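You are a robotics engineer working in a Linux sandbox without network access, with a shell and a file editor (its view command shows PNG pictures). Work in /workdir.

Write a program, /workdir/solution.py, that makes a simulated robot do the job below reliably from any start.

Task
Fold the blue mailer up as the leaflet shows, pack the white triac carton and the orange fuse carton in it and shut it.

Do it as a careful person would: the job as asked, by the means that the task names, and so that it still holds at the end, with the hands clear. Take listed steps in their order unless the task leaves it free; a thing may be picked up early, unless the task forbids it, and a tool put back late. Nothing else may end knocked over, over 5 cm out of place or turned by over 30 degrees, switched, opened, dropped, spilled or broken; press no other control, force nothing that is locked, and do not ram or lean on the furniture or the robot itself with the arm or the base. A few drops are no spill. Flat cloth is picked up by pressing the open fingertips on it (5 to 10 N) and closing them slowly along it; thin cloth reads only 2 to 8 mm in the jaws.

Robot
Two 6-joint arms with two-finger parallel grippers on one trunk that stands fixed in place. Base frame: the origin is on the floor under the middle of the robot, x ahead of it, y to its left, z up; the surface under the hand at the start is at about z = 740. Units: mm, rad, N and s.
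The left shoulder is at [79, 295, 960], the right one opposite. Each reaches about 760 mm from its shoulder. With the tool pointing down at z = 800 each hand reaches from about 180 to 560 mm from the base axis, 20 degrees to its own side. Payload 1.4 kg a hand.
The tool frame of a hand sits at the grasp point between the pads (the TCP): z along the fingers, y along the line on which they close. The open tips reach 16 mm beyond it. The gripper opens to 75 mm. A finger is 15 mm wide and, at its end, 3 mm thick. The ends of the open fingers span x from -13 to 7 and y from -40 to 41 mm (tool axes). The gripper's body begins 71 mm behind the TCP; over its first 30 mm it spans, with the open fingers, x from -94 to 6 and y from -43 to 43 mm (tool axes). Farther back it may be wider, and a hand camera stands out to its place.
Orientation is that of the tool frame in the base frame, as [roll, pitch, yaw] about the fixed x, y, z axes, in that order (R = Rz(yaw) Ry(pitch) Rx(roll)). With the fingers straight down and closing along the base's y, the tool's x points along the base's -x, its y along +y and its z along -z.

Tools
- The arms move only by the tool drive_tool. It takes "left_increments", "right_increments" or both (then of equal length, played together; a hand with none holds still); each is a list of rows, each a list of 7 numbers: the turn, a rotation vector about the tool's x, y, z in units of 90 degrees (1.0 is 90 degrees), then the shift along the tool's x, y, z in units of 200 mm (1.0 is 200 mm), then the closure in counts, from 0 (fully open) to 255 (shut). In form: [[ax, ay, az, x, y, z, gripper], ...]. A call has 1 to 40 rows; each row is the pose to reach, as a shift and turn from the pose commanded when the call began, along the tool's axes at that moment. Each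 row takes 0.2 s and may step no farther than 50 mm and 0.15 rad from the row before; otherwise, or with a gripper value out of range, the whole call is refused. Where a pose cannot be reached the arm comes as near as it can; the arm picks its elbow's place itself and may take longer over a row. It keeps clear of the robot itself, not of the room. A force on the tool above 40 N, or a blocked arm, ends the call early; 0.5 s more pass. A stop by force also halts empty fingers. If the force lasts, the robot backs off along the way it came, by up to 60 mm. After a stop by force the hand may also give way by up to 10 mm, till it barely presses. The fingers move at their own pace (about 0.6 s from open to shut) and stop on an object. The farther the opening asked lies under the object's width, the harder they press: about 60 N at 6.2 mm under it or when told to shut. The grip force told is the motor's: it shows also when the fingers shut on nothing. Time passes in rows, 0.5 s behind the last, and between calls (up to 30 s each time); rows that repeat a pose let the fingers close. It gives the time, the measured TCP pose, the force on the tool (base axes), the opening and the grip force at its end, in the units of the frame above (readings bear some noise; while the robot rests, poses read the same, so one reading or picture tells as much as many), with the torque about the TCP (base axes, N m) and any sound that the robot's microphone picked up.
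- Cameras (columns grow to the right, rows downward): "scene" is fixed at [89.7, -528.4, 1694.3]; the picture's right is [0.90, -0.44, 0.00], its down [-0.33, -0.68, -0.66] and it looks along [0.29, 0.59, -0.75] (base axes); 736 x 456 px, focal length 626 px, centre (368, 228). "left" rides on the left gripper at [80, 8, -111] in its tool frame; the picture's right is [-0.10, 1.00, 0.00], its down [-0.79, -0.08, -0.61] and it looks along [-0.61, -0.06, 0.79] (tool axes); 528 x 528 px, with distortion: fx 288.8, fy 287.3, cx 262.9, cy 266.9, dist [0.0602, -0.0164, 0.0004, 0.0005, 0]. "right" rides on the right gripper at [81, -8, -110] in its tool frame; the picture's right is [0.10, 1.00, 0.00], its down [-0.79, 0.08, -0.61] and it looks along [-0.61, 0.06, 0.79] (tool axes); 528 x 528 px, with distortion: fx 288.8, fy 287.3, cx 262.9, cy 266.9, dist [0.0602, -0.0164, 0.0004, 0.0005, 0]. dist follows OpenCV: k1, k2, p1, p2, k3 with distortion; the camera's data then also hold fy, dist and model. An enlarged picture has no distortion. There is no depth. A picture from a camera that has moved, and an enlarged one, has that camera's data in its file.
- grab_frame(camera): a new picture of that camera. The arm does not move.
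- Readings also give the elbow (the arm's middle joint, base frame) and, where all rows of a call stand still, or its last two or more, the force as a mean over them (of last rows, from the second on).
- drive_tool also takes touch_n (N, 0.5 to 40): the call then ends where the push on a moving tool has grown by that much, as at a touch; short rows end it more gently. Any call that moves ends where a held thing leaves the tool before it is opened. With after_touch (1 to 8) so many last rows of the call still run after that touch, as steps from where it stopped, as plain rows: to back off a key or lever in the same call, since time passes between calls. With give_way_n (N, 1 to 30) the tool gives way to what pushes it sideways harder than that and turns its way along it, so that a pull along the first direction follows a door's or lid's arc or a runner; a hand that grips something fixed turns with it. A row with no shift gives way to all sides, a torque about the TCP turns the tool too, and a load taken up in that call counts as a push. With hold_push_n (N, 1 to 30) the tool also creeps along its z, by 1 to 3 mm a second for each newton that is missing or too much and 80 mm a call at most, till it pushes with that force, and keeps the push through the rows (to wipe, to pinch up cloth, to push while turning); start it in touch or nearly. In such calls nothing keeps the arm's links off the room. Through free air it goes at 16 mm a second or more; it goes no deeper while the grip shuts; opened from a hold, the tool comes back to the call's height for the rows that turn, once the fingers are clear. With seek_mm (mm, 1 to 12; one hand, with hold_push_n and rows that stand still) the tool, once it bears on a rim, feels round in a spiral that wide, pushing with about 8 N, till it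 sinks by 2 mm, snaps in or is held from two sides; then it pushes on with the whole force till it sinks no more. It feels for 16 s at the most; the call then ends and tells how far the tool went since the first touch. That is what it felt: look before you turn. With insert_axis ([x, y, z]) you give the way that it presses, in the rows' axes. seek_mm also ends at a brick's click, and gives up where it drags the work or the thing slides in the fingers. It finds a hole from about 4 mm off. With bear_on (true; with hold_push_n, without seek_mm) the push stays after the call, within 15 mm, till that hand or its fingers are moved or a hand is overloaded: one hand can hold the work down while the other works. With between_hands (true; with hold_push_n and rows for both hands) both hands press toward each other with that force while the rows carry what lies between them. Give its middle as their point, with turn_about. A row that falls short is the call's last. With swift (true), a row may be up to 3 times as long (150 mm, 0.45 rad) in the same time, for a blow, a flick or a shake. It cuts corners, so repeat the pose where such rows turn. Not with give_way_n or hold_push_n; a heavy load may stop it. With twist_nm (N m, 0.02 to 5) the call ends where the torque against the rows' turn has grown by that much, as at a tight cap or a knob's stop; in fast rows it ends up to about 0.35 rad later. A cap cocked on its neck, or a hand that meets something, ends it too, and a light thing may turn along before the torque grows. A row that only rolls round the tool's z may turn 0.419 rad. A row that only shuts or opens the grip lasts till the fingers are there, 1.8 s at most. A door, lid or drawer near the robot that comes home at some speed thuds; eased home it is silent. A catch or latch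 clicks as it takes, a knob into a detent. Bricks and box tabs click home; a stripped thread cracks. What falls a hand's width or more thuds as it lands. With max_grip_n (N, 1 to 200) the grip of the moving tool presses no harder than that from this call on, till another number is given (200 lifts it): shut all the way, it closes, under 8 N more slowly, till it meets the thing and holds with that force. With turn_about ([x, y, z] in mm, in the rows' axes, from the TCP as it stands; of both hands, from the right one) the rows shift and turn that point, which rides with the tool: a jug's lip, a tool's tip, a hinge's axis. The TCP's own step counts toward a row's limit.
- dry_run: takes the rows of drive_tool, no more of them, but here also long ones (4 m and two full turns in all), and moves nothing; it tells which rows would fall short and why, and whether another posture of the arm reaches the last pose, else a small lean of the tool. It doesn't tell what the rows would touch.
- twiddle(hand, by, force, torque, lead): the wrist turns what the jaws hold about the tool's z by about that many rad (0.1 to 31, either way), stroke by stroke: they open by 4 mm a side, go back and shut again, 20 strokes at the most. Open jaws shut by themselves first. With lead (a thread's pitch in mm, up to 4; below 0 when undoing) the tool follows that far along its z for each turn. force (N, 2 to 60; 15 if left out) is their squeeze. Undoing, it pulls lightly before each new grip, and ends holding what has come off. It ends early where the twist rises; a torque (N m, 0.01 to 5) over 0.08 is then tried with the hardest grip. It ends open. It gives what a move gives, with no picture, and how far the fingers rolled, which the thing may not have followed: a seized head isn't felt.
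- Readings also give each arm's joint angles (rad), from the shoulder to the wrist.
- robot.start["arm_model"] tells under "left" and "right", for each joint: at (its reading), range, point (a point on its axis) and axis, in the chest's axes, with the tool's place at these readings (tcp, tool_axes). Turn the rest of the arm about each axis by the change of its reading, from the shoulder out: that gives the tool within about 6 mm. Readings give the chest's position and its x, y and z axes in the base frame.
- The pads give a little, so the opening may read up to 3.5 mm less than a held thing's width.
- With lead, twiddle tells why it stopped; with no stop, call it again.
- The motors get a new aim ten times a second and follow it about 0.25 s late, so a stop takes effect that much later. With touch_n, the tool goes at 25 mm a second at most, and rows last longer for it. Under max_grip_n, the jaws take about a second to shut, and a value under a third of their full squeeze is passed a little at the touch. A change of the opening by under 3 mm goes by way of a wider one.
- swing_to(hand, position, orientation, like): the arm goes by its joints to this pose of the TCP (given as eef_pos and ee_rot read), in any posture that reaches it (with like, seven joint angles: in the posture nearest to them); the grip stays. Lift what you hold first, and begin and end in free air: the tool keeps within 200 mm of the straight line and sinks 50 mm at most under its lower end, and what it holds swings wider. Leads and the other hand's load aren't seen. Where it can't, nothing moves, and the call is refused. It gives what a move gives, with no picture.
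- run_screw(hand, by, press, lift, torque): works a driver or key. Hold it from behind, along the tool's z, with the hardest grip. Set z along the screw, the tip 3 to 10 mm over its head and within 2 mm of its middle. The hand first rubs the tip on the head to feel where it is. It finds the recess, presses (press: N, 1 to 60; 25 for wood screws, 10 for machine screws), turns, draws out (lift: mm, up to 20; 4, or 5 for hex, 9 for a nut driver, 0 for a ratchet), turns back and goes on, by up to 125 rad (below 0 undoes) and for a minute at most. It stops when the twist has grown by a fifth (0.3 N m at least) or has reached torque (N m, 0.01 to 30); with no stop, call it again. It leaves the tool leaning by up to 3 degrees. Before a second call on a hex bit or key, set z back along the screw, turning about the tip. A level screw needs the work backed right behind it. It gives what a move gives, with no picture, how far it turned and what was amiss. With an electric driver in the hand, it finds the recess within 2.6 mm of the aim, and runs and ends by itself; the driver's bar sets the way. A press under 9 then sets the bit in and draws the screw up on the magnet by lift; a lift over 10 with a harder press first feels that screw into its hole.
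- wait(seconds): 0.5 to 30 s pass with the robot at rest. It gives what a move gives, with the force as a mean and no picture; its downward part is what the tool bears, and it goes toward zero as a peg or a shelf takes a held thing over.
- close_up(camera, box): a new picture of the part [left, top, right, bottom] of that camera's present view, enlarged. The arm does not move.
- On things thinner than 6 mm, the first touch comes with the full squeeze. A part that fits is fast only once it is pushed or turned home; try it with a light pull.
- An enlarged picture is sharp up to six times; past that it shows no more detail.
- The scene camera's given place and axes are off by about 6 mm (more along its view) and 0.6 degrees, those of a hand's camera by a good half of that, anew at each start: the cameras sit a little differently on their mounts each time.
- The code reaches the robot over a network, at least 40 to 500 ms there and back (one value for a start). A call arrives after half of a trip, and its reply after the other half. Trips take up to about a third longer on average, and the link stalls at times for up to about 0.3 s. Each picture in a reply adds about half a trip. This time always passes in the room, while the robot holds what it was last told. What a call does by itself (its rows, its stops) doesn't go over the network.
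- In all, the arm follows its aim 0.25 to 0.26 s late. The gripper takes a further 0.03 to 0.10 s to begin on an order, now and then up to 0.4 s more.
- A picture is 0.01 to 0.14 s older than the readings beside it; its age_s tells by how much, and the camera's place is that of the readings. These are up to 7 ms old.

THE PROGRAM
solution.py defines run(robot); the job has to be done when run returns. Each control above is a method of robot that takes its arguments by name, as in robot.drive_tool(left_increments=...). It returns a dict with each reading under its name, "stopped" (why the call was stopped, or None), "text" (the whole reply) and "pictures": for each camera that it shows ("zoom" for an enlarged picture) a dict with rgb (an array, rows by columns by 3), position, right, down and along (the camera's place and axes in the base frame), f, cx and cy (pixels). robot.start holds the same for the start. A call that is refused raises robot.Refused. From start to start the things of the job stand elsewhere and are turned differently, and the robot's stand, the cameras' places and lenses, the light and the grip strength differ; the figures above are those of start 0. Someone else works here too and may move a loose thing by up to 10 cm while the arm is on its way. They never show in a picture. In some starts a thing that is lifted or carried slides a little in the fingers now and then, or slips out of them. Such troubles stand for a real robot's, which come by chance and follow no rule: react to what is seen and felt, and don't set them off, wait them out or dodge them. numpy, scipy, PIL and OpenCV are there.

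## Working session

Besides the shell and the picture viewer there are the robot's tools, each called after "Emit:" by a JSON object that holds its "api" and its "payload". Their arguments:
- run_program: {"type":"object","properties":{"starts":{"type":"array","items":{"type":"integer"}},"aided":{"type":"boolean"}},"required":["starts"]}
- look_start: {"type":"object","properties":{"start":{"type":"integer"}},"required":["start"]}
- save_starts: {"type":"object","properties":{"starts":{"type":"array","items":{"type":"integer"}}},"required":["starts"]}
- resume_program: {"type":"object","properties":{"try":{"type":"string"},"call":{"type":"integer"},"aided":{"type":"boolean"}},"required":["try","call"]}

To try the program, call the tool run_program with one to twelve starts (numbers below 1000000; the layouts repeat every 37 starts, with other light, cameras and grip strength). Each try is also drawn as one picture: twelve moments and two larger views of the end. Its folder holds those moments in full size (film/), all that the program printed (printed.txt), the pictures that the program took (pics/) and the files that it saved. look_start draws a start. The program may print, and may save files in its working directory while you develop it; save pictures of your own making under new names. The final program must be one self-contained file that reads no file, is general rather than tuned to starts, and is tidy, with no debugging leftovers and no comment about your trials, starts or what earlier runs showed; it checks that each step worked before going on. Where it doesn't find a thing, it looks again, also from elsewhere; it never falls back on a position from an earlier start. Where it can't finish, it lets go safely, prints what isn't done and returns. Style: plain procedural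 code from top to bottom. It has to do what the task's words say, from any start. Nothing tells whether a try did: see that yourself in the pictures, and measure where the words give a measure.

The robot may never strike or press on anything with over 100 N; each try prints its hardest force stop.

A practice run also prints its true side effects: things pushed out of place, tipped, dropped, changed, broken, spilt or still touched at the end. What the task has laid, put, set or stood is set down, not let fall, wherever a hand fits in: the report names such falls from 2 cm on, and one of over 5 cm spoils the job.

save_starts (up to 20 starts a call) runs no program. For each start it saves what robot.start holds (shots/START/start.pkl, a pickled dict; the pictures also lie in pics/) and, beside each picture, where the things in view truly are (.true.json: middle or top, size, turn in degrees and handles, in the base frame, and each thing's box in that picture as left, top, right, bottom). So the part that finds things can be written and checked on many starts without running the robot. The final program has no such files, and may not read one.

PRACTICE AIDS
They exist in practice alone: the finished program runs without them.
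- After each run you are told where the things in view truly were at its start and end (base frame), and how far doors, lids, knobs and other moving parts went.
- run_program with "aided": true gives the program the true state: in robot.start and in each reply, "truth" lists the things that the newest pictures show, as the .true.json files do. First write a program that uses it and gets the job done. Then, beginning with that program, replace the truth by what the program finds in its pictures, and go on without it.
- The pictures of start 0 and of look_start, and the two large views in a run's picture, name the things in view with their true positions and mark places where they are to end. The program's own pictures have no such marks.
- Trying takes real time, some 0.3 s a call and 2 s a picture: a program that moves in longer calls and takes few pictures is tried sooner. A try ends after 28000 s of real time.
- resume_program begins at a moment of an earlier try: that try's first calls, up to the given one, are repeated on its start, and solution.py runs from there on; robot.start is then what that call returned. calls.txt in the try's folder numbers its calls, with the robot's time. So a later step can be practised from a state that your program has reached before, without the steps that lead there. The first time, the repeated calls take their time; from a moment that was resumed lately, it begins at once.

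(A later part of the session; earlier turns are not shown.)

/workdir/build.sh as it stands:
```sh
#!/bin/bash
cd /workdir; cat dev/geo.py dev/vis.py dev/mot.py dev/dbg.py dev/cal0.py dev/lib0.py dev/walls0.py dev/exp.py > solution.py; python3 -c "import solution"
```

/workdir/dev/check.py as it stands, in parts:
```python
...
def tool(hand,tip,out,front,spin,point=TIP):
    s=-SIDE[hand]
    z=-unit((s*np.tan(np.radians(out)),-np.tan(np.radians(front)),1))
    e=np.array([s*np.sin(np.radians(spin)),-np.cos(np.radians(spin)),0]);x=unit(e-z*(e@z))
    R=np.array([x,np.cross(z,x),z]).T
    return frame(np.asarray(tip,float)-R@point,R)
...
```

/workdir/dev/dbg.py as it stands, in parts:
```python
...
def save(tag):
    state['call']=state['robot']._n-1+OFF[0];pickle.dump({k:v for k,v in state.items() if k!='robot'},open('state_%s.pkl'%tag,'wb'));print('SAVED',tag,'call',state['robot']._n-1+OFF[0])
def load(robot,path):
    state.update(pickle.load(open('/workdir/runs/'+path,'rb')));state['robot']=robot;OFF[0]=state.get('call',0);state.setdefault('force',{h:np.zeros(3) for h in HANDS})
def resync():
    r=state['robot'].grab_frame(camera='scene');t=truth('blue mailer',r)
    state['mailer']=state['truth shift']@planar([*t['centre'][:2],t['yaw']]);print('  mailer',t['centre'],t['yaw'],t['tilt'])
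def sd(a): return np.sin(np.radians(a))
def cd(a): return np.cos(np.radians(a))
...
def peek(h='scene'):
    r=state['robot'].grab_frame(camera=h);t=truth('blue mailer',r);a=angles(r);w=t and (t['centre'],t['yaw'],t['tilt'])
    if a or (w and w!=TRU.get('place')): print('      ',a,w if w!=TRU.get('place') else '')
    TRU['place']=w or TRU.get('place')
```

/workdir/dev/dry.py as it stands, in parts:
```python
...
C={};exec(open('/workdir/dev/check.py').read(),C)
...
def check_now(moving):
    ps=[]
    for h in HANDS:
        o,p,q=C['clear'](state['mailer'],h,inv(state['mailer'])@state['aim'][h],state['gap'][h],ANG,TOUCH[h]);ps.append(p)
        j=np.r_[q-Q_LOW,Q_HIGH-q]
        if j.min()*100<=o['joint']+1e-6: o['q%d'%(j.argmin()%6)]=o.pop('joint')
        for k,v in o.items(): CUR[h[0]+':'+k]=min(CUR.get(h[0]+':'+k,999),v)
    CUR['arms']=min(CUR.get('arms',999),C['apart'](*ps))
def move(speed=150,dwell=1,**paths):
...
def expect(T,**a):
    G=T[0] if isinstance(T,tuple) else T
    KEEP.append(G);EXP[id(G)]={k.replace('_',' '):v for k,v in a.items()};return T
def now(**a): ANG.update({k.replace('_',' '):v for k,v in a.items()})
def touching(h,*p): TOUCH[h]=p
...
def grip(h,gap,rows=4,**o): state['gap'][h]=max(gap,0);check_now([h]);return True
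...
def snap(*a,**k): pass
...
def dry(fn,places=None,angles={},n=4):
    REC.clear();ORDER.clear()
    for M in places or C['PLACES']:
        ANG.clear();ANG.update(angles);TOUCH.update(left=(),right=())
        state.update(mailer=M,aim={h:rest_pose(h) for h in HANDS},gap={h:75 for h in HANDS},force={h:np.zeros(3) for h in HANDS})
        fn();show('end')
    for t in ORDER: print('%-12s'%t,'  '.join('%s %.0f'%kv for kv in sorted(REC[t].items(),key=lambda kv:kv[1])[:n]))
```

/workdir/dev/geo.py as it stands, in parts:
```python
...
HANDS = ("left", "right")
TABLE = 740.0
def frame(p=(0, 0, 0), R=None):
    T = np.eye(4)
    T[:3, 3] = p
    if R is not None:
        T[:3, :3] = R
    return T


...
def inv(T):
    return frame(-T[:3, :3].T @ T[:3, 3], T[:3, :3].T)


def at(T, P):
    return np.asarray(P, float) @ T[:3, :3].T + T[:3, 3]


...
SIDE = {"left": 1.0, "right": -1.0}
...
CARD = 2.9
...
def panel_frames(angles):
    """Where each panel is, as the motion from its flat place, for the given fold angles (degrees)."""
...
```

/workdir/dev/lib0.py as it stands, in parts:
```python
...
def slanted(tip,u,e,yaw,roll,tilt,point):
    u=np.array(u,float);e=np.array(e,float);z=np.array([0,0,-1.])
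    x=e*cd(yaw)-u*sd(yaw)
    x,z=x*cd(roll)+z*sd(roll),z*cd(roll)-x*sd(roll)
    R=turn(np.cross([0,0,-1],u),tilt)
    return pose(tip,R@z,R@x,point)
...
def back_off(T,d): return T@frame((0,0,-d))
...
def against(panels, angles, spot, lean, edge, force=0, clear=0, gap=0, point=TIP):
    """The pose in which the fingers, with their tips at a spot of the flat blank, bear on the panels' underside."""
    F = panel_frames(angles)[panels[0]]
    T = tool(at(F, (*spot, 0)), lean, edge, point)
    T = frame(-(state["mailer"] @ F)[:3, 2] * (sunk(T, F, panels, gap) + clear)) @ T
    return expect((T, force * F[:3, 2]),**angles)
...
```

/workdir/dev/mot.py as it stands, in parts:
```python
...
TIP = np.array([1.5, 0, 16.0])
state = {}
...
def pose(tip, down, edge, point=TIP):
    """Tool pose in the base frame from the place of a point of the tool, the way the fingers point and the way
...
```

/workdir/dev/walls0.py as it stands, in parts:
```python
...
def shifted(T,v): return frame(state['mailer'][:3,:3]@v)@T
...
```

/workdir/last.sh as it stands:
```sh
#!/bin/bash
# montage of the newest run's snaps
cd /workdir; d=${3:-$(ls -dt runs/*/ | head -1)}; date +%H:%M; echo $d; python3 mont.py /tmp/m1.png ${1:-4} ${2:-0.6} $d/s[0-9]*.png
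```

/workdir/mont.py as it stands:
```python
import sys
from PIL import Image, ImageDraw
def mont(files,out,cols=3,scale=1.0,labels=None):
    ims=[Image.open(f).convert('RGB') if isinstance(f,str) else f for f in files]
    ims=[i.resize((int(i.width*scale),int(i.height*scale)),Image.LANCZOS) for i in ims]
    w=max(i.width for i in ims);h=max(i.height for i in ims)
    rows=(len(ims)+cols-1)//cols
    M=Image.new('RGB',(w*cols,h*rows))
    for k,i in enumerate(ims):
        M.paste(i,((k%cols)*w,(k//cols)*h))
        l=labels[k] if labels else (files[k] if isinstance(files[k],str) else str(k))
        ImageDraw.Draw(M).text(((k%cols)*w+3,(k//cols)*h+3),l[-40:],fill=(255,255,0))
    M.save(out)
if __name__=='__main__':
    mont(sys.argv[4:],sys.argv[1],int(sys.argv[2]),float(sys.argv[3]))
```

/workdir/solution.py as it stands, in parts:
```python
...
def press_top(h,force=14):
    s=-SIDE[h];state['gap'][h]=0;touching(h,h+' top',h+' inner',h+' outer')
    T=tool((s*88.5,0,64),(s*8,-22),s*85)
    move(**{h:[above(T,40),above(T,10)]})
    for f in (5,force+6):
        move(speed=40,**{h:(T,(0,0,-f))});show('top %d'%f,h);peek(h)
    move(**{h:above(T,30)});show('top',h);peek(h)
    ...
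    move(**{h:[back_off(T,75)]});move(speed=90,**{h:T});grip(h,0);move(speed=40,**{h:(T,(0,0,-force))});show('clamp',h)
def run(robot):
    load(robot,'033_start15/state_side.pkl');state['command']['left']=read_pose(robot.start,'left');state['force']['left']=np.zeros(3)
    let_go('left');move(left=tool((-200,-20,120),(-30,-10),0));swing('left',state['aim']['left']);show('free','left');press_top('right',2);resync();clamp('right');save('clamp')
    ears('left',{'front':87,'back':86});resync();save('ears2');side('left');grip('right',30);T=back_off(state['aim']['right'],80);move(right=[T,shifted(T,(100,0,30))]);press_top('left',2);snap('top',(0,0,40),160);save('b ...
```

View /tmp/m1.png

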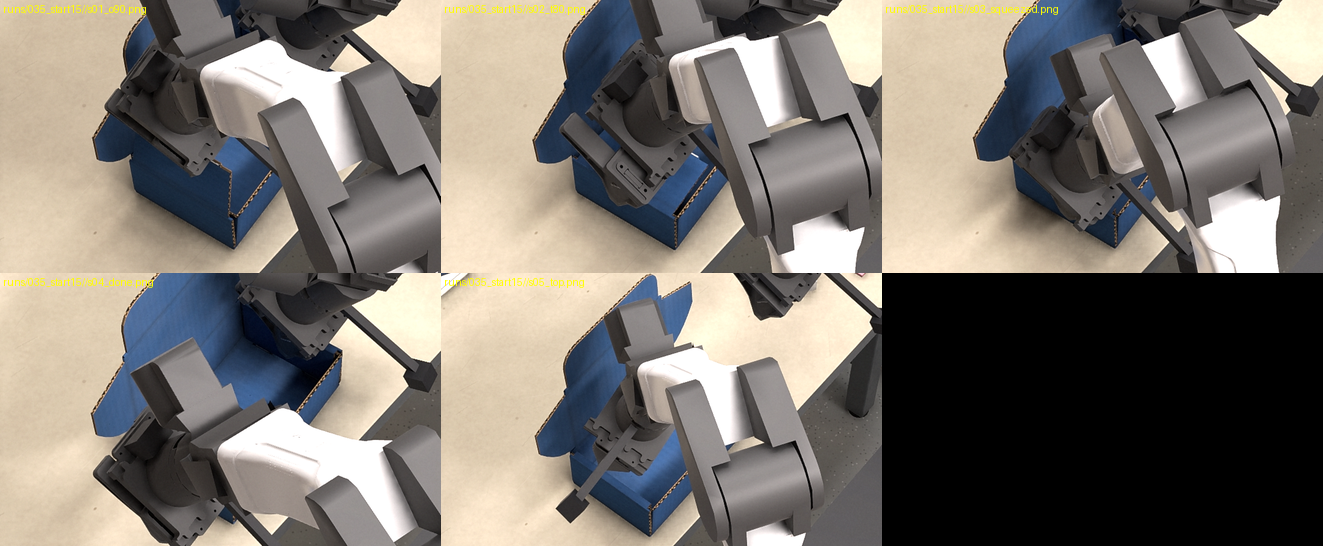

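```bash
cd /workdir; python3 - <<'E'
s=open('dev/exp.py').read()
i=s.index('def run(robot)')
open('dev/sides0.py','w').write(s[:i]+'''def unclamp(h):
    s=-SIDE[h];T=state['aim'][h]
    move(speed=60,**{h:T});grip(h,26,3);move(**{h:[back_off(T,70),shifted(back_off(T,80),(s*90,0,30))]});touching(h);show('unclamp',h)
''')
s=open('build.sh').read().replace('dev/exp.py','dev/sides0.py dev/exp.py');open('build.sh','w').write(s)
E
cat > dev/exp.py <<'E'
BOX={'front':87,'back':89,'right outer':90,'right top':82,'right inner':97,'right front ear':90,'right back ear':90,'left outer':90,'left top':82,'left inner':97,'left front ear':90,'left back ear':90}
def clamp2(h,force=18,y=-8,z=38,roll=45):
    s=-SIDE[h];state['gap'][h]=30;touching(h,h+' top',h+' inner',h+' outer',h+' front ear',h+' back ear')
    T=slanted((s*90,y,z),(-s,0,0),(0,-1,0),0,roll,0,TIP)
    move(**{h:[shifted(T,(0,-15,55))]});move(speed=90,**{h:T});grip(h,0);move(speed=40,**{h:(T,(0,0,-force))});show('clamp',h)
def wing(h,PEAK=145):
    s=-SIDE[h];state['gap'][h]=0;name=h+' wing';touching(h,name)
    def E(e,clear=0,force=0,lid=0,back=90):
        lean=(s*np.interp(e,[100,142],[45,44]),-np.interp(e,[100,142],[22,36]))
        return against([name],{'back':back,'lid':lid,name:e},(s*122,172),lean,-s*np.interp(e,[100,142],[62,65]),force,clear)
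    T=E(-3,12,back=85)[0]
    move(**{h:[shifted(T,(s*70,-30,15)),shifted(T,(s*45,0,10)),T]});show('pre',h)
    for e,f,l in ((10,3,8),(25,5.5,15),(38,4,10),(55,2,3)):
        move(speed=70,**{h:E(e,0,f,l)});show('w%d'%e,h);peek()
    move(speed=80,**{h:[E(e,0,f,l,b) for e,f,l,b in ((70,2,2,90),(90,2,0,89),(110,2,-2,87),(125,2,-3,86),(138,2,-4,85),(PEAK,2,-5,85))]});show('w140',h)
    move(speed=60,dwell=15,**{h:E(PEAK,0,2,-5,85)});peek()
    move(speed=120,**{h:[E(e,back=86) for e in (125,110,95,80)]+[E(75,12,back=86)]})
    touching(h);T=state['aim'][h];move(**{h:shifted(T,(s*35,-10,20))});show('off',h);now(**{name:85,'back':87});peek()
def run(robot):
    load(robot,'035_start15/state_squeezed.pkl');h='left';s=-1
    grip(h,30);T=state['aim'][h];move(**{h:[back_off(T,75),shifted(back_off(T,75),(s*80,0,30))]})
    unclamp('right');resync();press_top('left',2);move(left=tool((-190,-20,130),(-30,-20),0));resync();save('box')
    clamp2('right');wing('left');unclamp('right');resync();save('wing1');clamp2('left');wing('right');resync();save('wings');snap('wings',(0,0,80),160)
E
./build.sh; cat > /tmp/d4.py <<'E'
exec(open('/workdir/dev/dry.py').read())
_show=show
def show(tag,*a,**k): _show(sys._getframe(1).f_code.co_name[:4]+' '+tag+' '+(a[0][0] if a else ''))
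def f():
    state['aim']={h:tool((-SIDE[h]*190,-20,130),(-SIDE[h]*30,-20),0) for h in HANDS}
    clamp2('right');wing('left');unclamp('right');clamp2('left');wing('right')
dry(f,angles=BOX)
E
python3 /tmp/d4.py
```

```text
clam clamp r r:finger-Rfrontear 6  r:finger-Rtop 6  r:finger-Rinner 8  r:finger-Router 8
wing pre l   r:finger-Rfrontear 6  r:finger-Rtop 6  r:finger-Rinner 8  r:finger-Router 8
wing w10 l   r:finger-Rfrontear 6  r:finger-Rtop 6  r:finger-Rinner 8  r:finger-Router 8
wing w25 l   r:finger-Rfrontear 6  r:finger-Rtop 6  r:finger-Rinner 8  r:finger-Router 8
wing w38 l   r:finger-Rfrontear 6  r:finger-Rtop 6  r:finger-Rinner 8  r:finger-Router 8
wing w55 l   r:finger-Rfrontear 6  r:finger-Rtop 6  r:finger-Rinner 8  r:finger-Router 8
wing w140 l  r:finger-Rfrontear 6  r:finger-Rtop 6  r:finger-Rinner 8  r:finger-Router 8
wing off l   r:finger-Rfrontear 6  r:finger-Rtop 6  r:finger-Rinner 8  r:finger-Router 8
uncl unclamp r r:cam-guard -11  r:finger-Rfrontear 6  r:finger-Rtop 6  r:finger-Rinner 8
clam clamp l l:finger-Lwing 3  l:finger-Lfrontear 6  l:finger-Ltop 6  l:finger-Linner 8
wing pre r   l:finger-Lwing 5  l:finger-Lfrontear 6  l:finger-Ltop 6  l:finger-Linner 8
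wing w10 r   l:finger-Lwing 0  l:finger-Lfrontear 6  l:finger-Ltop 6  l:finger-Linner 8
wing w25 r   l:finger-Lwing 0  l:finger-Lfrontear 6  l:finger-Ltop 6  l:finger-Linner 8
wing w38 r   l:finger-Lwing 0  l:finger-Lfrontear 6  l:finger-Ltop 6  l:finger-Linner 8
wing w55 r   l:finger-Lwing 0  l:finger-Lfrontear 6  l:finger-Ltop 6  l:finger-Linner 8
wing w140 r  l:finger-Lwing 1  l:finger-Lfrontear 6  l:finger-Ltop 6  l:finger-Linner 8
wing off r   l:finger-Lwing 3  l:finger-Lfrontear 6  l:finger-Ltop 6  l:finger-Linner 8
dry end      
```

```bash
cd /workdir; python3 - <<'E'
s=open('dev/dry.py').read()
s=s.replace("        for k,v in o.items(): CUR","        mine=['finger-'+C['short'](n) for n in TOUCH[h]];o={k:v for k,v in o.items() if not (k in mine and v>4.5)}\n        for k,v in o.items(): CUR")
open('dev/dry.py','w').write(s)
s=open('dev/exp.py').read()
s=s.replace("y=-8,z=38,roll=45","y=-14,z=43,roll=47")
open('dev/exp.py','w').write(s)
s=open('dev/sides0.py').read()
s=s.replace("move(**{h:[back_off(T,70),shifted(back_off(T,80),(s*90,0,30))]})","U=frame((0,0,0))@T;U[2,3]=TABLE+95;U=shifted(U,(0,-15,0));move(**{h:[U,shifted(U,(s*100,0,15))]})")
open('dev/sides0.py','w').write(s)
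E
./build.sh; python3 /tmp/d4.py
```

```text
clam clamp r r:cam-guard 5  r:finger-front 11  r:rails-front 34  r:rails-Router 35
wing pre l   r:finger-front 11  r:cam-guard 17  r:rails-front 34  r:rails-Router 35
wing w10 l   r:finger-front 11  r:cam-guard 17  r:rails-front 34  r:rails-Router 35
wing w25 l   r:finger-front 11  r:cam-guard 17  r:finger-Rwing 27  r:finger-lid 27
wing w38 l   r:finger-front 11  r:cam-guard 17  r:rails-front 34  r:rails-Router 35
wing w55 l   r:finger-front 11  r:cam-guard 17  r:rails-front 34  r:rails-Router 35
wing w140 l  r:finger-front 11  r:cam-guard 17  l:finger-lid 19  r:rails-front 34
wing off l   r:finger-front 11  r:cam-guard 17  l:finger-lid 19  l:finger-Lwing 27
uncl unclamp r r:cam-guard 2  r:finger-front 11  r:rails-front 34  r:rails-Router 35
clam clamp l r:cam-guard 5  l:cam-guard 5  l:finger-front 11  l:finger-Lwing 13
wing pre r   l:finger-front 11  l:finger-Lwing 17  l:cam-guard 17  l:q2 21
wing w10 r   l:finger-Lwing 2  l:finger-front 11  l:cam-guard 17  l:q2 21
wing w25 r   l:finger-Lwing 0  l:finger-front 11  l:cam-guard 17  l:q2 21
wing w38 r   l:finger-Lwing 1  l:finger-front 11  l:cam-guard 17  l:q2 21
wing w55 r   l:finger-Lwing 5  l:finger-front 11  l:cam-guard 17  l:q2 21
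wing w140 r  l:finger-Lwing 6  l:finger-front 11  l:cam-guard 17  r:finger-lid 19
wing off r   l:finger-front 11  l:finger-Lwing 15  l:cam-guard 17  r:finger-lid 19
dry end      
```

Emit:
{"api": "resume_program", "payload": {"try": "035_start15", "call": 203, "aided": true}}

```text
start 15: the program ran to its end; ended at 444 s after 59 calls; force stops 0; side effects: order box left side is still touched; order box left inner is still touched; picture: runs/036_start15/film.png
truly, at the start (base frame, mm): blue mailer middle [395.0, 89.0, 741.0], turned -86.0 degrees; white triac carton middle [431.0, -225.0, 749.0], turned -122.0 degrees; blue mailer inside top [399.0, 89.0, 743.0], turned -86.0 degrees; orange fuse carton middle [676.0, -140.0, 749.0], turned 146.0 degrees; blue mailer front wall middle [309.0, 82.0, 741.0], turned to -0.0 degrees (shut 90.0, open 0.0); scrap tray middle [385.0, -505.0, 751.0], turned -90.0 degrees; blue mailer left front ear middle [302.0, 197.0, 741.0], turned to -0.0 degrees (shut 90.0, open 0.0); blue mailer right front ear middle [318.0, -32.0, 741.0], turned to -0.0 degrees (shut 90.0, open 0.0); blue mailer left outer wall middle [387.0, 212.0, 741.0], turned to -0.0 degrees (shut 90.0, open 0.0); blue mailer right outer wall middle [404.0, -35.0, 741.0], turned to -0.0 degrees (shut 90.0, open 0.0); blue mailer left wall top middle [384.0, 246.0, 741.0], turned to 0.0 degrees (shut 90.0, open 0.0); blue mailer back wall middle [482.0, 95.0, 741.0], turned to -0.0 degrees (shut 90.0, open 0.0); cartridge fuse middle [419.0, -680.0, 751.0], turned -90.0 degrees; blue mailer right wall top middle [407.0, -69.0, 741.0], turned to 0.0 degrees (shut 90.0, open 0.0); blue mailer left back ear middle [473.0, 209.0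, 741.0], turned to 0.0 degrees (shut 90.0, open 0.0); fuse rest middle [440.0, -680.0, 745.0], turned -90.0 degrees
truly, at the end (base frame, mm): blue mailer middle [402.0, 84.0, 742.0], turned -82.0 degrees; white triac carton middle [431.0, -225.0, 749.0], turned -122.0 degrees; blue mailer inside top [406.0, 85.0, 744.0], turned -82.0 degrees; orange fuse carton middle [676.0, -140.0, 749.0], turned 146.0 degrees; blue mailer left front ear middle [356.0, 169.0, 772.0], turned to 89.6 degrees (shut 90.0, open 0.0); blue mailer left wall top middle [389.0, 173.0, 804.0], turned to 67.2 degrees (shut 90.0, open 0.0); blue mailer left inner wall middle [390.0, 170.0, 775.0], turned to 112.7 degrees (shut 90.0, open 0.0); blue mailer left outer wall middle [389.0, 176.0, 772.0], turned to 90.1 degrees (shut 90.0, open 0.0); blue mailer left back ear middle [420.0, 178.0, 770.0], turned to 89.6 degrees (shut 90.0, open 0.0); blue mailer right lid wing middle [473.0, -11.0, 859.0], turned to -2.9 degrees (shut 90.0, open 0.0); blue mailer front wall middle [344.0, 76.0, 772.0], turned to 86.0 degrees (shut 90.0, open 0.0); blue mailer left lid wing middle [433.0, 193.0, 858.0], turned to 24.4 degrees (shut 90.0, open 0.0); blue mailer right wall top middle [415.0, -5.0, 804.0], turned to 83.5 degrees (shut 90.0, open 0.0); blue mailer back wall middle [457.0, 92.0, 773.0], turned to 91.1 degrees (shut 90.0, open 0.0); blue mailer right outer wall middle [415.0, -8.0, 773.0], turned to 89.6 degrees (shut 90.0, open 0.0); blue mailer right inner wall middle [414.0, -1.0, 774.0], turned to 95.8 degrees (shut 90.0, open 0.0)
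truly, parts that move: blue mailer front wall turns from 90 (shut) to 0 (open) degrees: -0 at the start, -0 to 87 on the way, 86 at the end; blue mailer left front ear turns from 90 (shut) to 0 (open) degrees: -0 at the start, -13.3 to 154.4 on the way, 89.6 at the end; blue mailer right front ear turns from 90 (shut) to 0 (open) degrees: -0 at the start, -0 to 90 on the way, 89.7 at the end; blue mailer left outer wall turns from 90 (shut) to 0 (open) degrees: -0 at the start, -0 to 90.4 on the way, 90.1 at the end; blue mailer right outer wall turns from 90 (shut) to 0 (open) degrees: -0 at the start, -0 to 90.4 on the way, 89.6 at the end; blue mailer left wall top turns from 90 (shut) to 0 (open) degrees: 0 at the start, 0 to 98.7 on the way, 67.2 at the end; blue mailer back wall turns from 90 (shut) to 0 (open) degrees: -0 at the start, -0 to 91.3 on the way, 91.1 at the end; blue mailer right wall top turns from 90 (shut) to 0 (open) degrees: 0 at the start, 0 to 83.7 on the way, 83.5 at the end
-2.5 -4.9  2.3] F [  0.2   2.1 -10.4] gap 0.0 
top #215  l tip [-90.2  -1.8  92.9] off [-1.7 -1.8 -1.1] F [-0.  -0.9  1.7] gap 0.0 
        ([401.0, 83.0, 741.0], -84.0, 0)
  mailer [401.0, 83.0, 741.0] -84.0 0
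SAVED box call 218
clamp #222  r tip [ 92.5 -24.6  32.1] off [  2.5 -10.6 -10.9] F [  1.1  -0.4 -15.7] gap 8.7 
pre #223  l tip [-119.8   96.3  112.1] off [ 0.7 -0.5 -1.8] F [-0.2  0.5  0.3] gap 0.0 
w10 #224  l tip [-121.2   45.4  111.3] off [ 1.8 -5.9 -5.5] F [ 0.  -1.3  0.7] gap 0.0 Lwing=14
        ([400.0, 83.0, 743.0], -83.0, 1)
w25 #226  l tip [-118.7   27.4  108.6] off [ 2.4 -4.7 -3.7] F [ 0.8 -4.6  0.1] gap 0.0 Lwing=29
        ([397.0, 84.0, 742.0], -81.0, 0)
w38 #228  l tip [-118.5   27.5  109.4] off [-0.8 -0.6 -3.3] F [ 2.8 -2.9 -0.4] gap 0.0 Lwing=30
w55 #230  l tip [-112.4   28.8  112.5] off [-2.2  4.3 -2.9] F [ 1.2 -2.7  0.9] gap 0.0 Lwing=35
        ([397.0, 84.0, 742.0], -81.0, 1)
w140 #232  l tip [-63.6  68.1 128.6] off [-13.3  22.2   8.2] F [ 5.7  0.4 -2.4] gap 0.0 Lwing=48 lid=6 Rtop=84
        ([402.0, 81.0, 744.0], -84.0, 2)
off #236  l tip [-143.8   19.9  137.7] off [ 0.8 -0.4 -1.3] F [-0.9  0.1  1.3] gap 0.0 back=91 Lwing=25
        ([395.0, 83.0, 742.0], -81.0, 0)
unclamp #240  r tip [192.6 -29.9  97. ] off [ 2.6 -0.9 -1. ] F [ 0.5 -1.4  3.3] gap 25.8 Linner=108
  mailer [399.0, 82.0, 741.0] -82.0 0
SAVED wing1 call 241
   NOTE None ["left hand out of reach, approached as far as the arm can: row 3 (row 3: the arm would meet the robot's body; short by 13.0 mm and 0.052 rad)"]
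clamp #245  l tip [-92.5 -16.5  40.4] off [0. 0. 0.] F [-0.4 -3.   4.5] gap 8.4 Linner=112 Ltop=68
pre #246  r tip [117.6  93.8 109. ] off [-2.9 -2.9 -4.9] F [ 1.2 -0.1  0.9] gap 0.0 
w10 #247  r tip [119.7  42.4 105.1] off [ -3.4  -9.  -11.7] F [ 0.8 -1.6  1.3] gap 0.0 Rwing=19
        ([399.0, 83.0, 742.0], -83.0, 0)
w25 #249  r tip [111.8   4.6  97.6] off [ -9.3 -27.5 -14.7] F [ 0.8 -1.   1.6] gap 0.0 
        ([399.0, 83.0, 741.0], -83.0, 0)
w38 #251  r tip [109.1   5.7 103.7] off [ -8.6 -22.4  -9. ] F [-0.2  0.3  1.1] gap 0.0 
w55 #253  r tip [103.6  13.5 111.6] off [ -6.5 -10.9  -3.7] F [-0.1  0.6 -0.1] gap 0.0 
w140 #255  r tip [ 51.4  47.5 117.7] off [ 1.1  1.6 -2.7] F [-0.5  0.8  0.7] gap 0.0 lid=-4 Rwing=-12
        ([402.0, 84.0, 742.0], -82.0, 0)
off #259  r tip [144.9  19.1 134.6] off [ 0.3 -1.2 -4.4] F [-0.2  0.4  0.2] gap 0.0 Rwing=-3
  mailer [402.0, 84.0, 742.0] -82.0 0
SAVED wings call 261
  snap wings  ([402.0, 84.0, 742.0], -82.0, 0)
```

```bash
cd /workdir; cut -c1-200 runs/036_start15/printed.txt | head -9; ./last.sh 1 1
```

```text
unclamp #208  r tip [190.7 -13.1  91.4] off [ 0.7 -1.1 -4.4] F [ 0.4 -0.8  2.3] gap 26.6 front=87 LbackE=90 LfrontE=90 Linner=109 Louter=90 Ltop=70 RbackE=90 RfrontE=90 Rinner=97 Router=90 Rtop=82
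  mailer [401.0, 82.0, 741.0] -84.0 0
top 5 #211  l tip [-90.1  -4.9  66.5] off [-1.6 -4.9  2.5] F [ 0.1  2.5 -8.1] gap 0.0 back=86
        ([401.0, 82.0, 741.0], -84.0, 0)
top 8 #213  l tip [-91.   -4.9  66.3] off [-2.5 -4.9  2.3] F [  0.2   2.1 -10.4] gap 0.0 
top #215  l tip [-90.2  -1.8  92.9] off [-1.7 -1.8 -1.1] F [-0.  -0.9  1.7] gap 0.0 
        ([401.0, 83.0, 741.0], -84.0, 0)
  mailer [401.0, 83.0, 741.0] -84.0 0
SAVED box call 218
20:11
runs/036_start15/
```

View /tmp/m1.png

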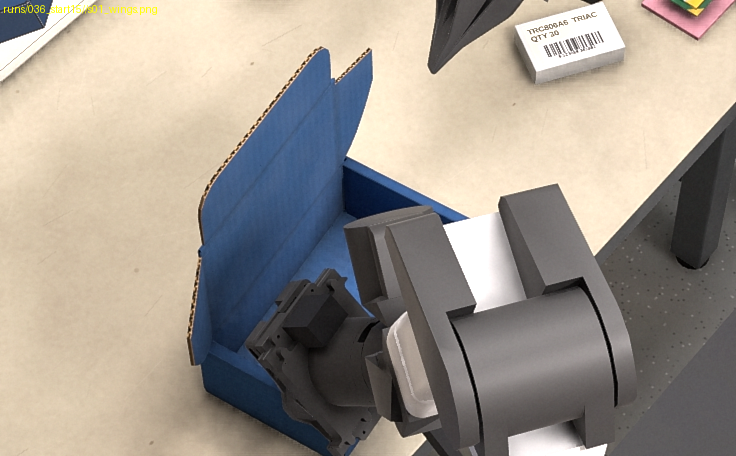

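```bash
cd /workdir; cat > dev/exp.py <<'E'
BOX={'front':87,'back':89,'right outer':90,'right top':82,'right inner':97,'right front ear':90,'right back ear':90,'left outer':90,'left top':82,'left inner':97,'left front ear':90,'left back ear':90}
def pinched(panel,angles,spot,toward,side,slant):
    """Fingers on either face of a panel, tips at a spot of it, pointing `toward` but slanted to `side`."""
    F=panel_frames(angles)[panel];a,b=F[:3,:2]@toward,F[:3,:2]@side
    return expect(pose(at(F,(*spot,CARD/2)),a*cd(slant)-b*sd(slant),b*cd(slant)+a*sd(slant)),**angles)
def hold_front(h,force=10,x=42,slant=40):
    s=-SIDE[h];state['gap'][h]=26;touching(h,'front')
    T=pinched('front',{'front':88},(s*x,-92),(0,1),(s,0),slant)
    move(**{h:[shifted(T,(s*90,0,70)),shifted(T,(s*20,0,50))]});move(speed=90,**{h:T});grip(h,0,3);move(speed=40,**{h:(T,(0,0,-force))});show('hold',h)
def leave_front(h):
    s=-SIDE[h];T=state['aim'][h]
    move(speed=60,**{h:T});grip(h,26,3);move(**{h:[shifted(T,(s*20,0,50)),shifted(T,(s*130,10,80))]});touching(h);show('left',h)
def wing(h,PEAK=142,slant=50,d=25,r=58):
    s=-SIDE[h];state['gap'][h]=40;name=h+' wing';touching(h,name)
    def W(w): return pinched(name,{'back':88,'lid':np.interp(w,[90,140],[0,-3]),name:w},(s*(81.6+d),118.4+r),(0,-1),(s,0),slant)
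    T=W(0);move(**{h:[shifted(back_off(T,60),(s*20,-40,0)),back_off(T,55)]});move(speed=90,**{h:T});show('pre',h);grip(h,0,3)
    for ws in ((12,24,36),(50,65,80,95),(110,122,133,PEAK)):
        move(speed=80,**{h:[W(w) for w in ws]});show('w%d'%ws[-1],h);peek()
    move(speed=60,dwell=15,**{h:W(PEAK)});peek()
    move(speed=120,**{h:[W(w) for w in (125,110,95,84)]});grip(h,30,3)
    T=back_off(state['aim'][h],55);move(**{h:[T,shifted(T,(s*90,0,0))]});touching(h);show('off',h);peek()
def run(robot):
    load(robot,'035_start15/state_squeezed.pkl');h='left';s=-1
    grip(h,30);T=state['aim'][h];move(**{h:[back_off(T,75),shifted(back_off(T,75),(s*80,0,30))]})
    unclamp('right');resync();press_top('left',16);move(left=tool((-190,-20,130),(-30,-20),0));resync();save('box')
    hold_front('right');wing('left');leave_front('right');resync();save('wing1');hold_front('left');wing('right');resync();save('wings');snap('wings',(0,0,80),160)
E
./build.sh; cat > /tmp/d4.py <<'E'
exec(open('/workdir/dev/dry.py').read())
_show=show
def show(tag,*a,**k): _show(sys._getframe(1).f_code.co_name[:4]+' '+tag+' '+(a[0][0] if a else ''))
for sl in (40,50):
  def f():
    state['aim']={h:tool((-SIDE[h]*190,-20,130),(-SIDE[h]*30,-20),0) for h in HANDS}
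    hold_front('right');wing('left',slant=sl);leave_front('right');hold_front('left');wing('right',slant=sl)
  dry(f,angles=BOX)
E
python3 /tmp/d4.py
```

```text
hold hold r  r:finger-Rinner 11  r:finger-Rtop 11  r:finger-Rfrontear 15  r:finger-Router 16
wing pre l   r:finger-Rinner 11  r:finger-Rtop 11  r:finger-Rfrontear 15  r:finger-Router 16
wing w36 l   l:finger-flap 10  r:finger-Rinner 11  r:finger-Rtop 11  r:finger-Rfrontear 15
wing w95 l   l:finger-flap 7  l:rails-flap 10  r:finger-Rinner 11  r:finger-Rtop 11
wing w142 l  arms -6  l:finger-flap 0  l:rails-flap 0  l:finger-lid 8
wing off l   arms -1  l:finger-flap 0  l:rails-flap 0  l:finger-lid 8
leav left r  r:finger-Rinner 11  r:finger-Rtop 11  r:finger-Rfrontear 15  r:finger-Router 16
hold hold l  l:finger-Linner 11  l:finger-Ltop 11  l:finger-Lfrontear 15  l:finger-Louter 16
wing pre r   l:finger-Linner 11  l:finger-Ltop 11  l:finger-Lfrontear 15  l:finger-Louter 16
wing w36 r   r:finger-flap 10  l:finger-Linner 11  l:finger-Ltop 11  l:finger-Lfrontear 15
wing w95 r   r:finger-flap 7  r:rails-flap 10  l:finger-Linner 11  l:finger-Ltop 11
wing w142 r  r:joint -62  r:q3 -27  arms -6  r:finger-flap 0
wing off r   r:joint -62  r:q3 -27  arms -1  r:finger-flap 0
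dry end      
hold hold r  r:finger-Rinner 11  r:finger-Rtop 11  r:finger-Rfrontear 15  r:finger-Router 16
wing pre l   l:q5 -1  l:q3 9  r:finger-Rinner 11  r:finger-Rtop 11
wing w36 l   r:finger-Rinner 11  r:finger-Rtop 11  r:finger-Rfrontear 15  r:finger-Router 16
wing w95 l   r:finger-Rinner 11  r:finger-Rtop 11  r:finger-Rfrontear 15  r:finger-Router 16
wing w142 l  arms -15  l:rails-flap 0  l:finger-flap 5  l:finger-lid 10
wing off l   arms -15  l:rails-flap 0  l:finger-flap 5  l:finger-lid 10
leav left r  r:finger-Rinner 11  r:finger-Rtop 11  r:finger-Rfrontear 15  r:finger-Router 16
hold hold l  l:finger-Linner 11  l:finger-Ltop 11  l:finger-Lfrontear 15  l:finger-Louter 16
wing pre r   l:finger-Linner 11  l:finger-Ltop 11  l:finger-Lfrontear 15  l:finger-Louter 16
wing w36 r   l:finger-Linner 11  l:finger-Ltop 11  l:finger-Lfrontear 15  l:finger-Louter 16
wing w95 r   l:finger-Linner 11  l:finger-Ltop 11  l:finger-Lfrontear 15  l:finger-Louter 16
wing w142 r  r:joint -72  r:q3 -37  arms -20  r:rails-flap 0
wing off r   r:joint -72  r:q3 -37  arms -20  r:rails-flap 0
dry end      
```

```bash
cd /workdir; python3 - <<'E'
s=open('dev/exp.py').read()
i=s.index('def wing(')
s=s[:i]+'''def pinch_turn(h,name,spot,toward,side,slant,peak,rest,lid):
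    state['gap'][h]=40;touching(h,name)
    def W(w): return pinched(name,{'back':88,'lid':np.interp(w,[0,27,60],[0,lid,0]),name:w},spot,toward,side,slant)
    T=W(0);move(**{h:[shifted(back_off(T,70),(0,-15,0)),back_off(T,50)]});move(speed=90,**{h:T});show('pre',h);grip(h,0,3)
    move(speed=80,**{h:[W(w) for w in (10,20,27)]});show('w27',h);peek()
    move(speed=80,dwell=3,**{h:[W(w) for w in (38,50,62,peak)]});show('peak',h);peek()
    move(speed=120,**{h:[W(w) for w in (58,rest)]});grip(h,30,3)
    move(**{h:back_off(state['aim'][h],45)});show('off',h);peek()
def sweep(h,name,spot,toward,side,slant,rest,peak,tilt=10):
    def S(w,clear=0,force=0,behind=9,out=0):
        ang={'back':87,name:w};F=panel_frames(ang)[name];lid=panel_frames(ang)['lid']
        R=(inv(state['mailer'])@pinched(name,{'back':87,name:tilt},spot,toward,side,slant))[:3,:3]
        p=at(F,(*(np.array(spot)+out*np.array(toward)),-clear-1.8*(w<90)));gap=max(at(inv(lid),p)[2]+behind,0)
        return expect((pose(p,R[:,2],R[:,0],np.array([1.5,np.sign(R[:,1]@lid[:3,2])*gap/2,16])),force*F[:3,2],gap),**ang)
    T=S(rest-8,10);U=back_off(T[0],45)
    move(**{h:[(U,(0,0,0),T[2]),T]});show('behind',h);peek()
    move(speed=70,**{h:[S(w,0,2) for w in (rest+8,62,76,90)]});show('s90',h);peek()
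    move(speed=70,**{h:[S(w,0,f) for w,f in ((105,2),(120,2),(135,2))]});show('s135',h);peek()
    move(speed=50,dwell=15,**{h:S(peak,0,0,0)});show('squeezed',h);peek()
    return S
def wing(h):
    s=-SIDE[h];name=h+' wing'
    pinch_turn(h,name,(s*106,176),(0,-1),(s,0),45,75,42,0)
    S=sweep(h,name,(s*121,176),(0,-1),(s,0),62,40,156)
    touching(h,name,'lid')
    move(speed=90,**{h:[S(w) for w in (135,115,100,85)]+[S(80,12)]});now(**{name:88});touching(h)
    move(**{h:shifted(state['aim'][h],(s*50,-40,0))});show('off',h);peek()
def flap(h):
    s=-SIDE[h]
    pinch_turn(h,'flap',(s*25,252),(0,-1),(s,0),25,75,42,10)
    S=sweep(h,'flap',(s*20,266),(0,-1),(s,0),25,40,180,0)
    return S
def run(robot):
    load(robot,'035_start15/state_squeezed.pkl');h='left';s=-1
    grip(h,30);T=state['aim'][h];move(**{h:[back_off(T,75),shifted(back_off(T,75),(s*80,0,30))]})
    unclamp('right');resync();press_top('left',16);move(left=tool((-190,-20,130),(-30,-20),0));resync();save('box')
    hold_front('right');wing('left');leave_front('right');resync();save('wing1');hold_front('left');wing('right');resync();save('wings');snap('wings',(0,0,80),160)
    h='right';move(right=tool((130,20,250),(25,-10),60));S=flap(h);save('sandwich');robot.wait(seconds=10)
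    move(speed=90,**{h:[S(w) for w in (160,135,115,100,90)]+[S(85,12)]});peek();snap('flap',(0,0,80),160)
'''
open('dev/exp.py','w').write(s)
E
./build.sh; cat > /tmp/d4.py <<'E'
exec(open('/workdir/dev/dry.py').read())
_show=show
def show(tag,*a,**k): _show(sys._getframe(1).f_code.co_name[:4]+' '+tag+' '+(a[0][0] if a else '')+PH[0])
PH=['']
def f():
    state['aim']={h:tool((-SIDE[h]*190,-20,130),(-SIDE[h]*30,-20),0) for h in HANDS};PH[0]=''
    hold_front('right');wing('left');leave_front('right');hold_front('left');wing('right');PH[0]='F'
    move(right=tool((130,20,250),(25,-10),60));flap('right')
dry(f,angles=BOX)
E
sed -i 's/def hold_front(h,force=10,x=42/def hold_front(h,force=10,x=36/' dev/exp.py; ./build.sh; python3 /tmp/d4.py
```

```text
hold hold r  r:finger-Rinner 15  r:finger-Rtop 16  r:finger-Rfrontear 19  r:finger-Router 21
pinc pre l   l:q3 11  r:finger-Rinner 16  r:finger-Rtop 16  r:finger-Rfrontear 19
pinc w27 l   r:finger-Rinner 16  r:finger-Rtop 16  l:finger-flap 18  l:finger-lid 19
pinc peak l  l:finger-flap 15  r:finger-Rinner 16  r:finger-Rtop 16  l:finger-lid 19
pinc off l   r:finger-Rinner 16  r:finger-Rtop 16  l:finger-flap 16  l:finger-lid 19
swee behind l r:finger-Rinner 16  r:finger-Rtop 16  r:finger-Rfrontear 19  r:finger-Router 21
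swee s90 l   l:finger-lid 11  r:finger-Rinner 16  r:finger-Rtop 16  r:finger-Rfrontear 19
swee s135 l  l:finger-lid 5  l:finger-flap 7  r:finger-Rinner 16  r:finger-Rtop 16
swee squeezed l l:finger-lid 0  l:finger-flap 0  r:finger-Rinner 16  r:finger-Rtop 16
wing off l   l:q5 3  l:finger-flap 7  r:finger-Rinner 16  r:finger-Rtop 16
leav left r  l:q5 3  r:finger-Rinner 15  r:finger-Rtop 16  r:finger-Rfrontear 19
hold hold l  l:q5 8  l:finger-Linner 15  l:finger-Ltop 16  l:finger-Lfrontear 19
pinc pre r   l:finger-Linner 16  l:finger-Ltop 16  l:finger-Lfrontear 19  l:finger-Louter 21
pinc w27 r   l:finger-Linner 16  l:finger-Ltop 16  r:finger-flap 18  r:finger-lid 19
pinc peak r  r:finger-flap 15  l:finger-Linner 16  l:finger-Ltop 16  r:finger-lid 19
pinc off r   l:finger-Linner 16  l:finger-Ltop 16  r:finger-flap 16  r:finger-lid 19
swee behind r l:finger-Linner 16  l:finger-Ltop 16  l:finger-Lfrontear 19  l:finger-Louter 21
swee s90 r   r:finger-lid 11  l:finger-Linner 16  l:finger-Ltop 16  l:finger-Lfrontear 19
swee s135 r  r:finger-lid 5  r:finger-flap 7  l:finger-Linner 16  l:finger-Ltop 16
swee squeezed r r:finger-lid 0  r:finger-flap 0  l:finger-Linner 16  l:finger-Ltop 16
wing off r   r:finger-flap 7  l:finger-Linner 16  l:finger-Ltop 16  l:finger-Lfrontear 19
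pinc pre rF  r:joint -56  r:q3 -16  l:finger-Linner 16  l:finger-Ltop 16
pinc w27 rF  r:joint -47  arms -4  l:rails-Lwing 14  l:finger-Linner 16
pinc peak rF arms -43  l:finger-Linner 16  l:finger-Ltop 16  l:rails-Lwing 18
pinc off rF  arms -22  l:finger-Linner 16  l:finger-Ltop 16  l:finger-Lfrontear 19
swee behind rF r:joint -62  l:finger-Linner 16  l:finger-Ltop 16  l:finger-Lfrontear 19
swee s90 rF  r:joint -51  l:finger-Linner 16  l:finger-Ltop 16  r:finger-lid 19
swee s135 rF r:joint -32  l:finger-Linner 16  r:finger-lid 16  l:finger-Ltop 16
swee squeezed rF r:joint -30  r:finger-lid 0  l:finger-Linner 16  l:finger-Ltop 16
dry end F    
```

```bash
cd /workdir; python3 - <<'E'
s=open('dev/exp.py').read()
s=s.replace("(s*25,252),(0,-1),(s,0),25,75,42,10","(s*40,252),(0,-1),(s,0),42,75,42,10").replace("(s*20,266),(0,-1),(s,0),25,40,180,0","(s*10,266),(0,-1),(s,0),35,40,180,0")
i=s.index("    hold_front('right');wing('left')")
s=s[:i]+'''    hold_front('left');wing('right');leave_front('left');resync();save('wing1');hold_front('right');wing('left');resync();save('wings');snap('wings',(0,0,80),160)
    h='left';move(left=tool((-130,20,250),(-35,-10),-70));S=flap(h);save('sandwich');robot.wait(seconds=10)
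    move(speed=90,**{h:[S(w) for w in (160,135,115,100,90)]+[S(85,12)]});peek();snap('flap',(0,0,80),160)
'''
s=s.replace("move(**{h:shifted(state['aim'][h],(s*50,-40,0))});show('off',h);peek()","T=state['aim'][h];move(**{h:[shifted(T,(s*25,0,0)),tool((s*170,0,150),(s*45,-15),s*70)]});show('off',h);peek()")
open('dev/exp.py','w').write(s)
s=open('/tmp/d4.py').read()
s=s.replace("hold_front('right');wing('left');leave_front('right');hold_front('left');wing('right')","hold_front('left');wing('right');leave_front('left');hold_front('right');wing('left')").replace("move(right=tool((130,20,250),(25,-10),60));flap('right')","move(left=tool((-130,20,250),(-35,-10),-70));flap('left')")
open('/tmp/d4.py','w').write(s)
E
./build.sh; python3 /tmp/d4.py | grep -E "F |off"
```

```text
pinc off r   l:finger-Linner 16  l:finger-Ltop 16  r:finger-flap 16  r:finger-lid 19
wing off r   r:finger-flap 7  l:finger-Linner 16  l:finger-Ltop 16  l:finger-Lfrontear 19
pinc off l   r:finger-Rinner 16  r:finger-Rtop 16  l:finger-flap 16  l:finger-lid 19
wing off l   l:finger-flap 7  r:finger-Rinner 16  r:finger-Rtop 16  r:finger-Rfrontear 19
pinc pre lF  l:q3 1  r:finger-Rinner 16  r:finger-Rtop 16  r:finger-Rfrontear 19
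pinc w27 lF  r:rails-Rwing 14  r:finger-Rinner 16  r:finger-Rtop 16  l:finger-lid 19
pinc peak lF arms -10  l:q2 8  r:finger-Rinner 16  r:finger-Rtop 16
pinc off lF  arms 10  r:finger-Rinner 16  r:finger-Rtop 16  l:finger-lid 19
swee behind lF r:finger-Rinner 16  r:finger-Rtop 16  r:finger-Rfrontear 19  r:finger-Router 21
swee s90 lF  r:finger-Rinner 16  r:finger-Rtop 16  l:finger-lid 19  r:finger-Rfrontear 19
swee s135 lF r:finger-Rinner 16  l:finger-lid 16  r:finger-Rtop 16  arms 18
swee squeezed lF l:finger-lid 0  r:finger-Rinner 16  r:finger-Rtop 16  r:finger-Rfrontear 19
dry end F    
```

```bash
cd /workdir; sed -i 's/def hold_front(h,force=10,x=36,slant=40)/def hold_front(h,force=10,x=30,slant=50)/; s/(s\*40,252),(0,-1),(s,0),42,75,42,10/(s*46,250),(0,-1),(s,0),46,72,42,10/' dev/exp.py; ./build.sh; python3 /tmp/d4.py | grep -E "F |hold"
```

```text
hold hold l  l:q5 8  l:finger-Linner 10  l:finger-Ltop 10  l:finger-Lfrontear 14
hold hold r  l:q5 -10  r:finger-Rinner 10  r:finger-Rtop 10  r:finger-Rfrontear 14
pinc pre lF  l:q3 -1  r:finger-Rtop 10  r:finger-Rinner 11  r:finger-Rfrontear 14
pinc w27 lF  r:finger-Rtop 10  r:finger-Rinner 11  r:rails-Rwing 13  r:finger-Rfrontear 14
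pinc peak lF r:finger-Rtop 10  r:finger-Rinner 11  l:q2 13  r:finger-Rfrontear 14
pinc off lF  r:finger-Rtop 10  r:finger-Rinner 11  r:finger-Rfrontear 14  r:finger-Router 15
swee behind lF r:finger-Rtop 10  r:finger-Rinner 11  r:finger-Rfrontear 14  r:finger-Router 15
swee s90 lF  r:finger-Rtop 10  r:finger-Rinner 11  r:finger-Rfrontear 14  r:finger-Router 15
swee s135 lF r:finger-Rtop 10  r:finger-Rinner 11  r:finger-Rfrontear 14  r:finger-Router 15
swee squeezed lF l:finger-lid 0  r:finger-Rtop 10  r:finger-Rinner 11  r:finger-Rfrontear 14
dry end F    
```

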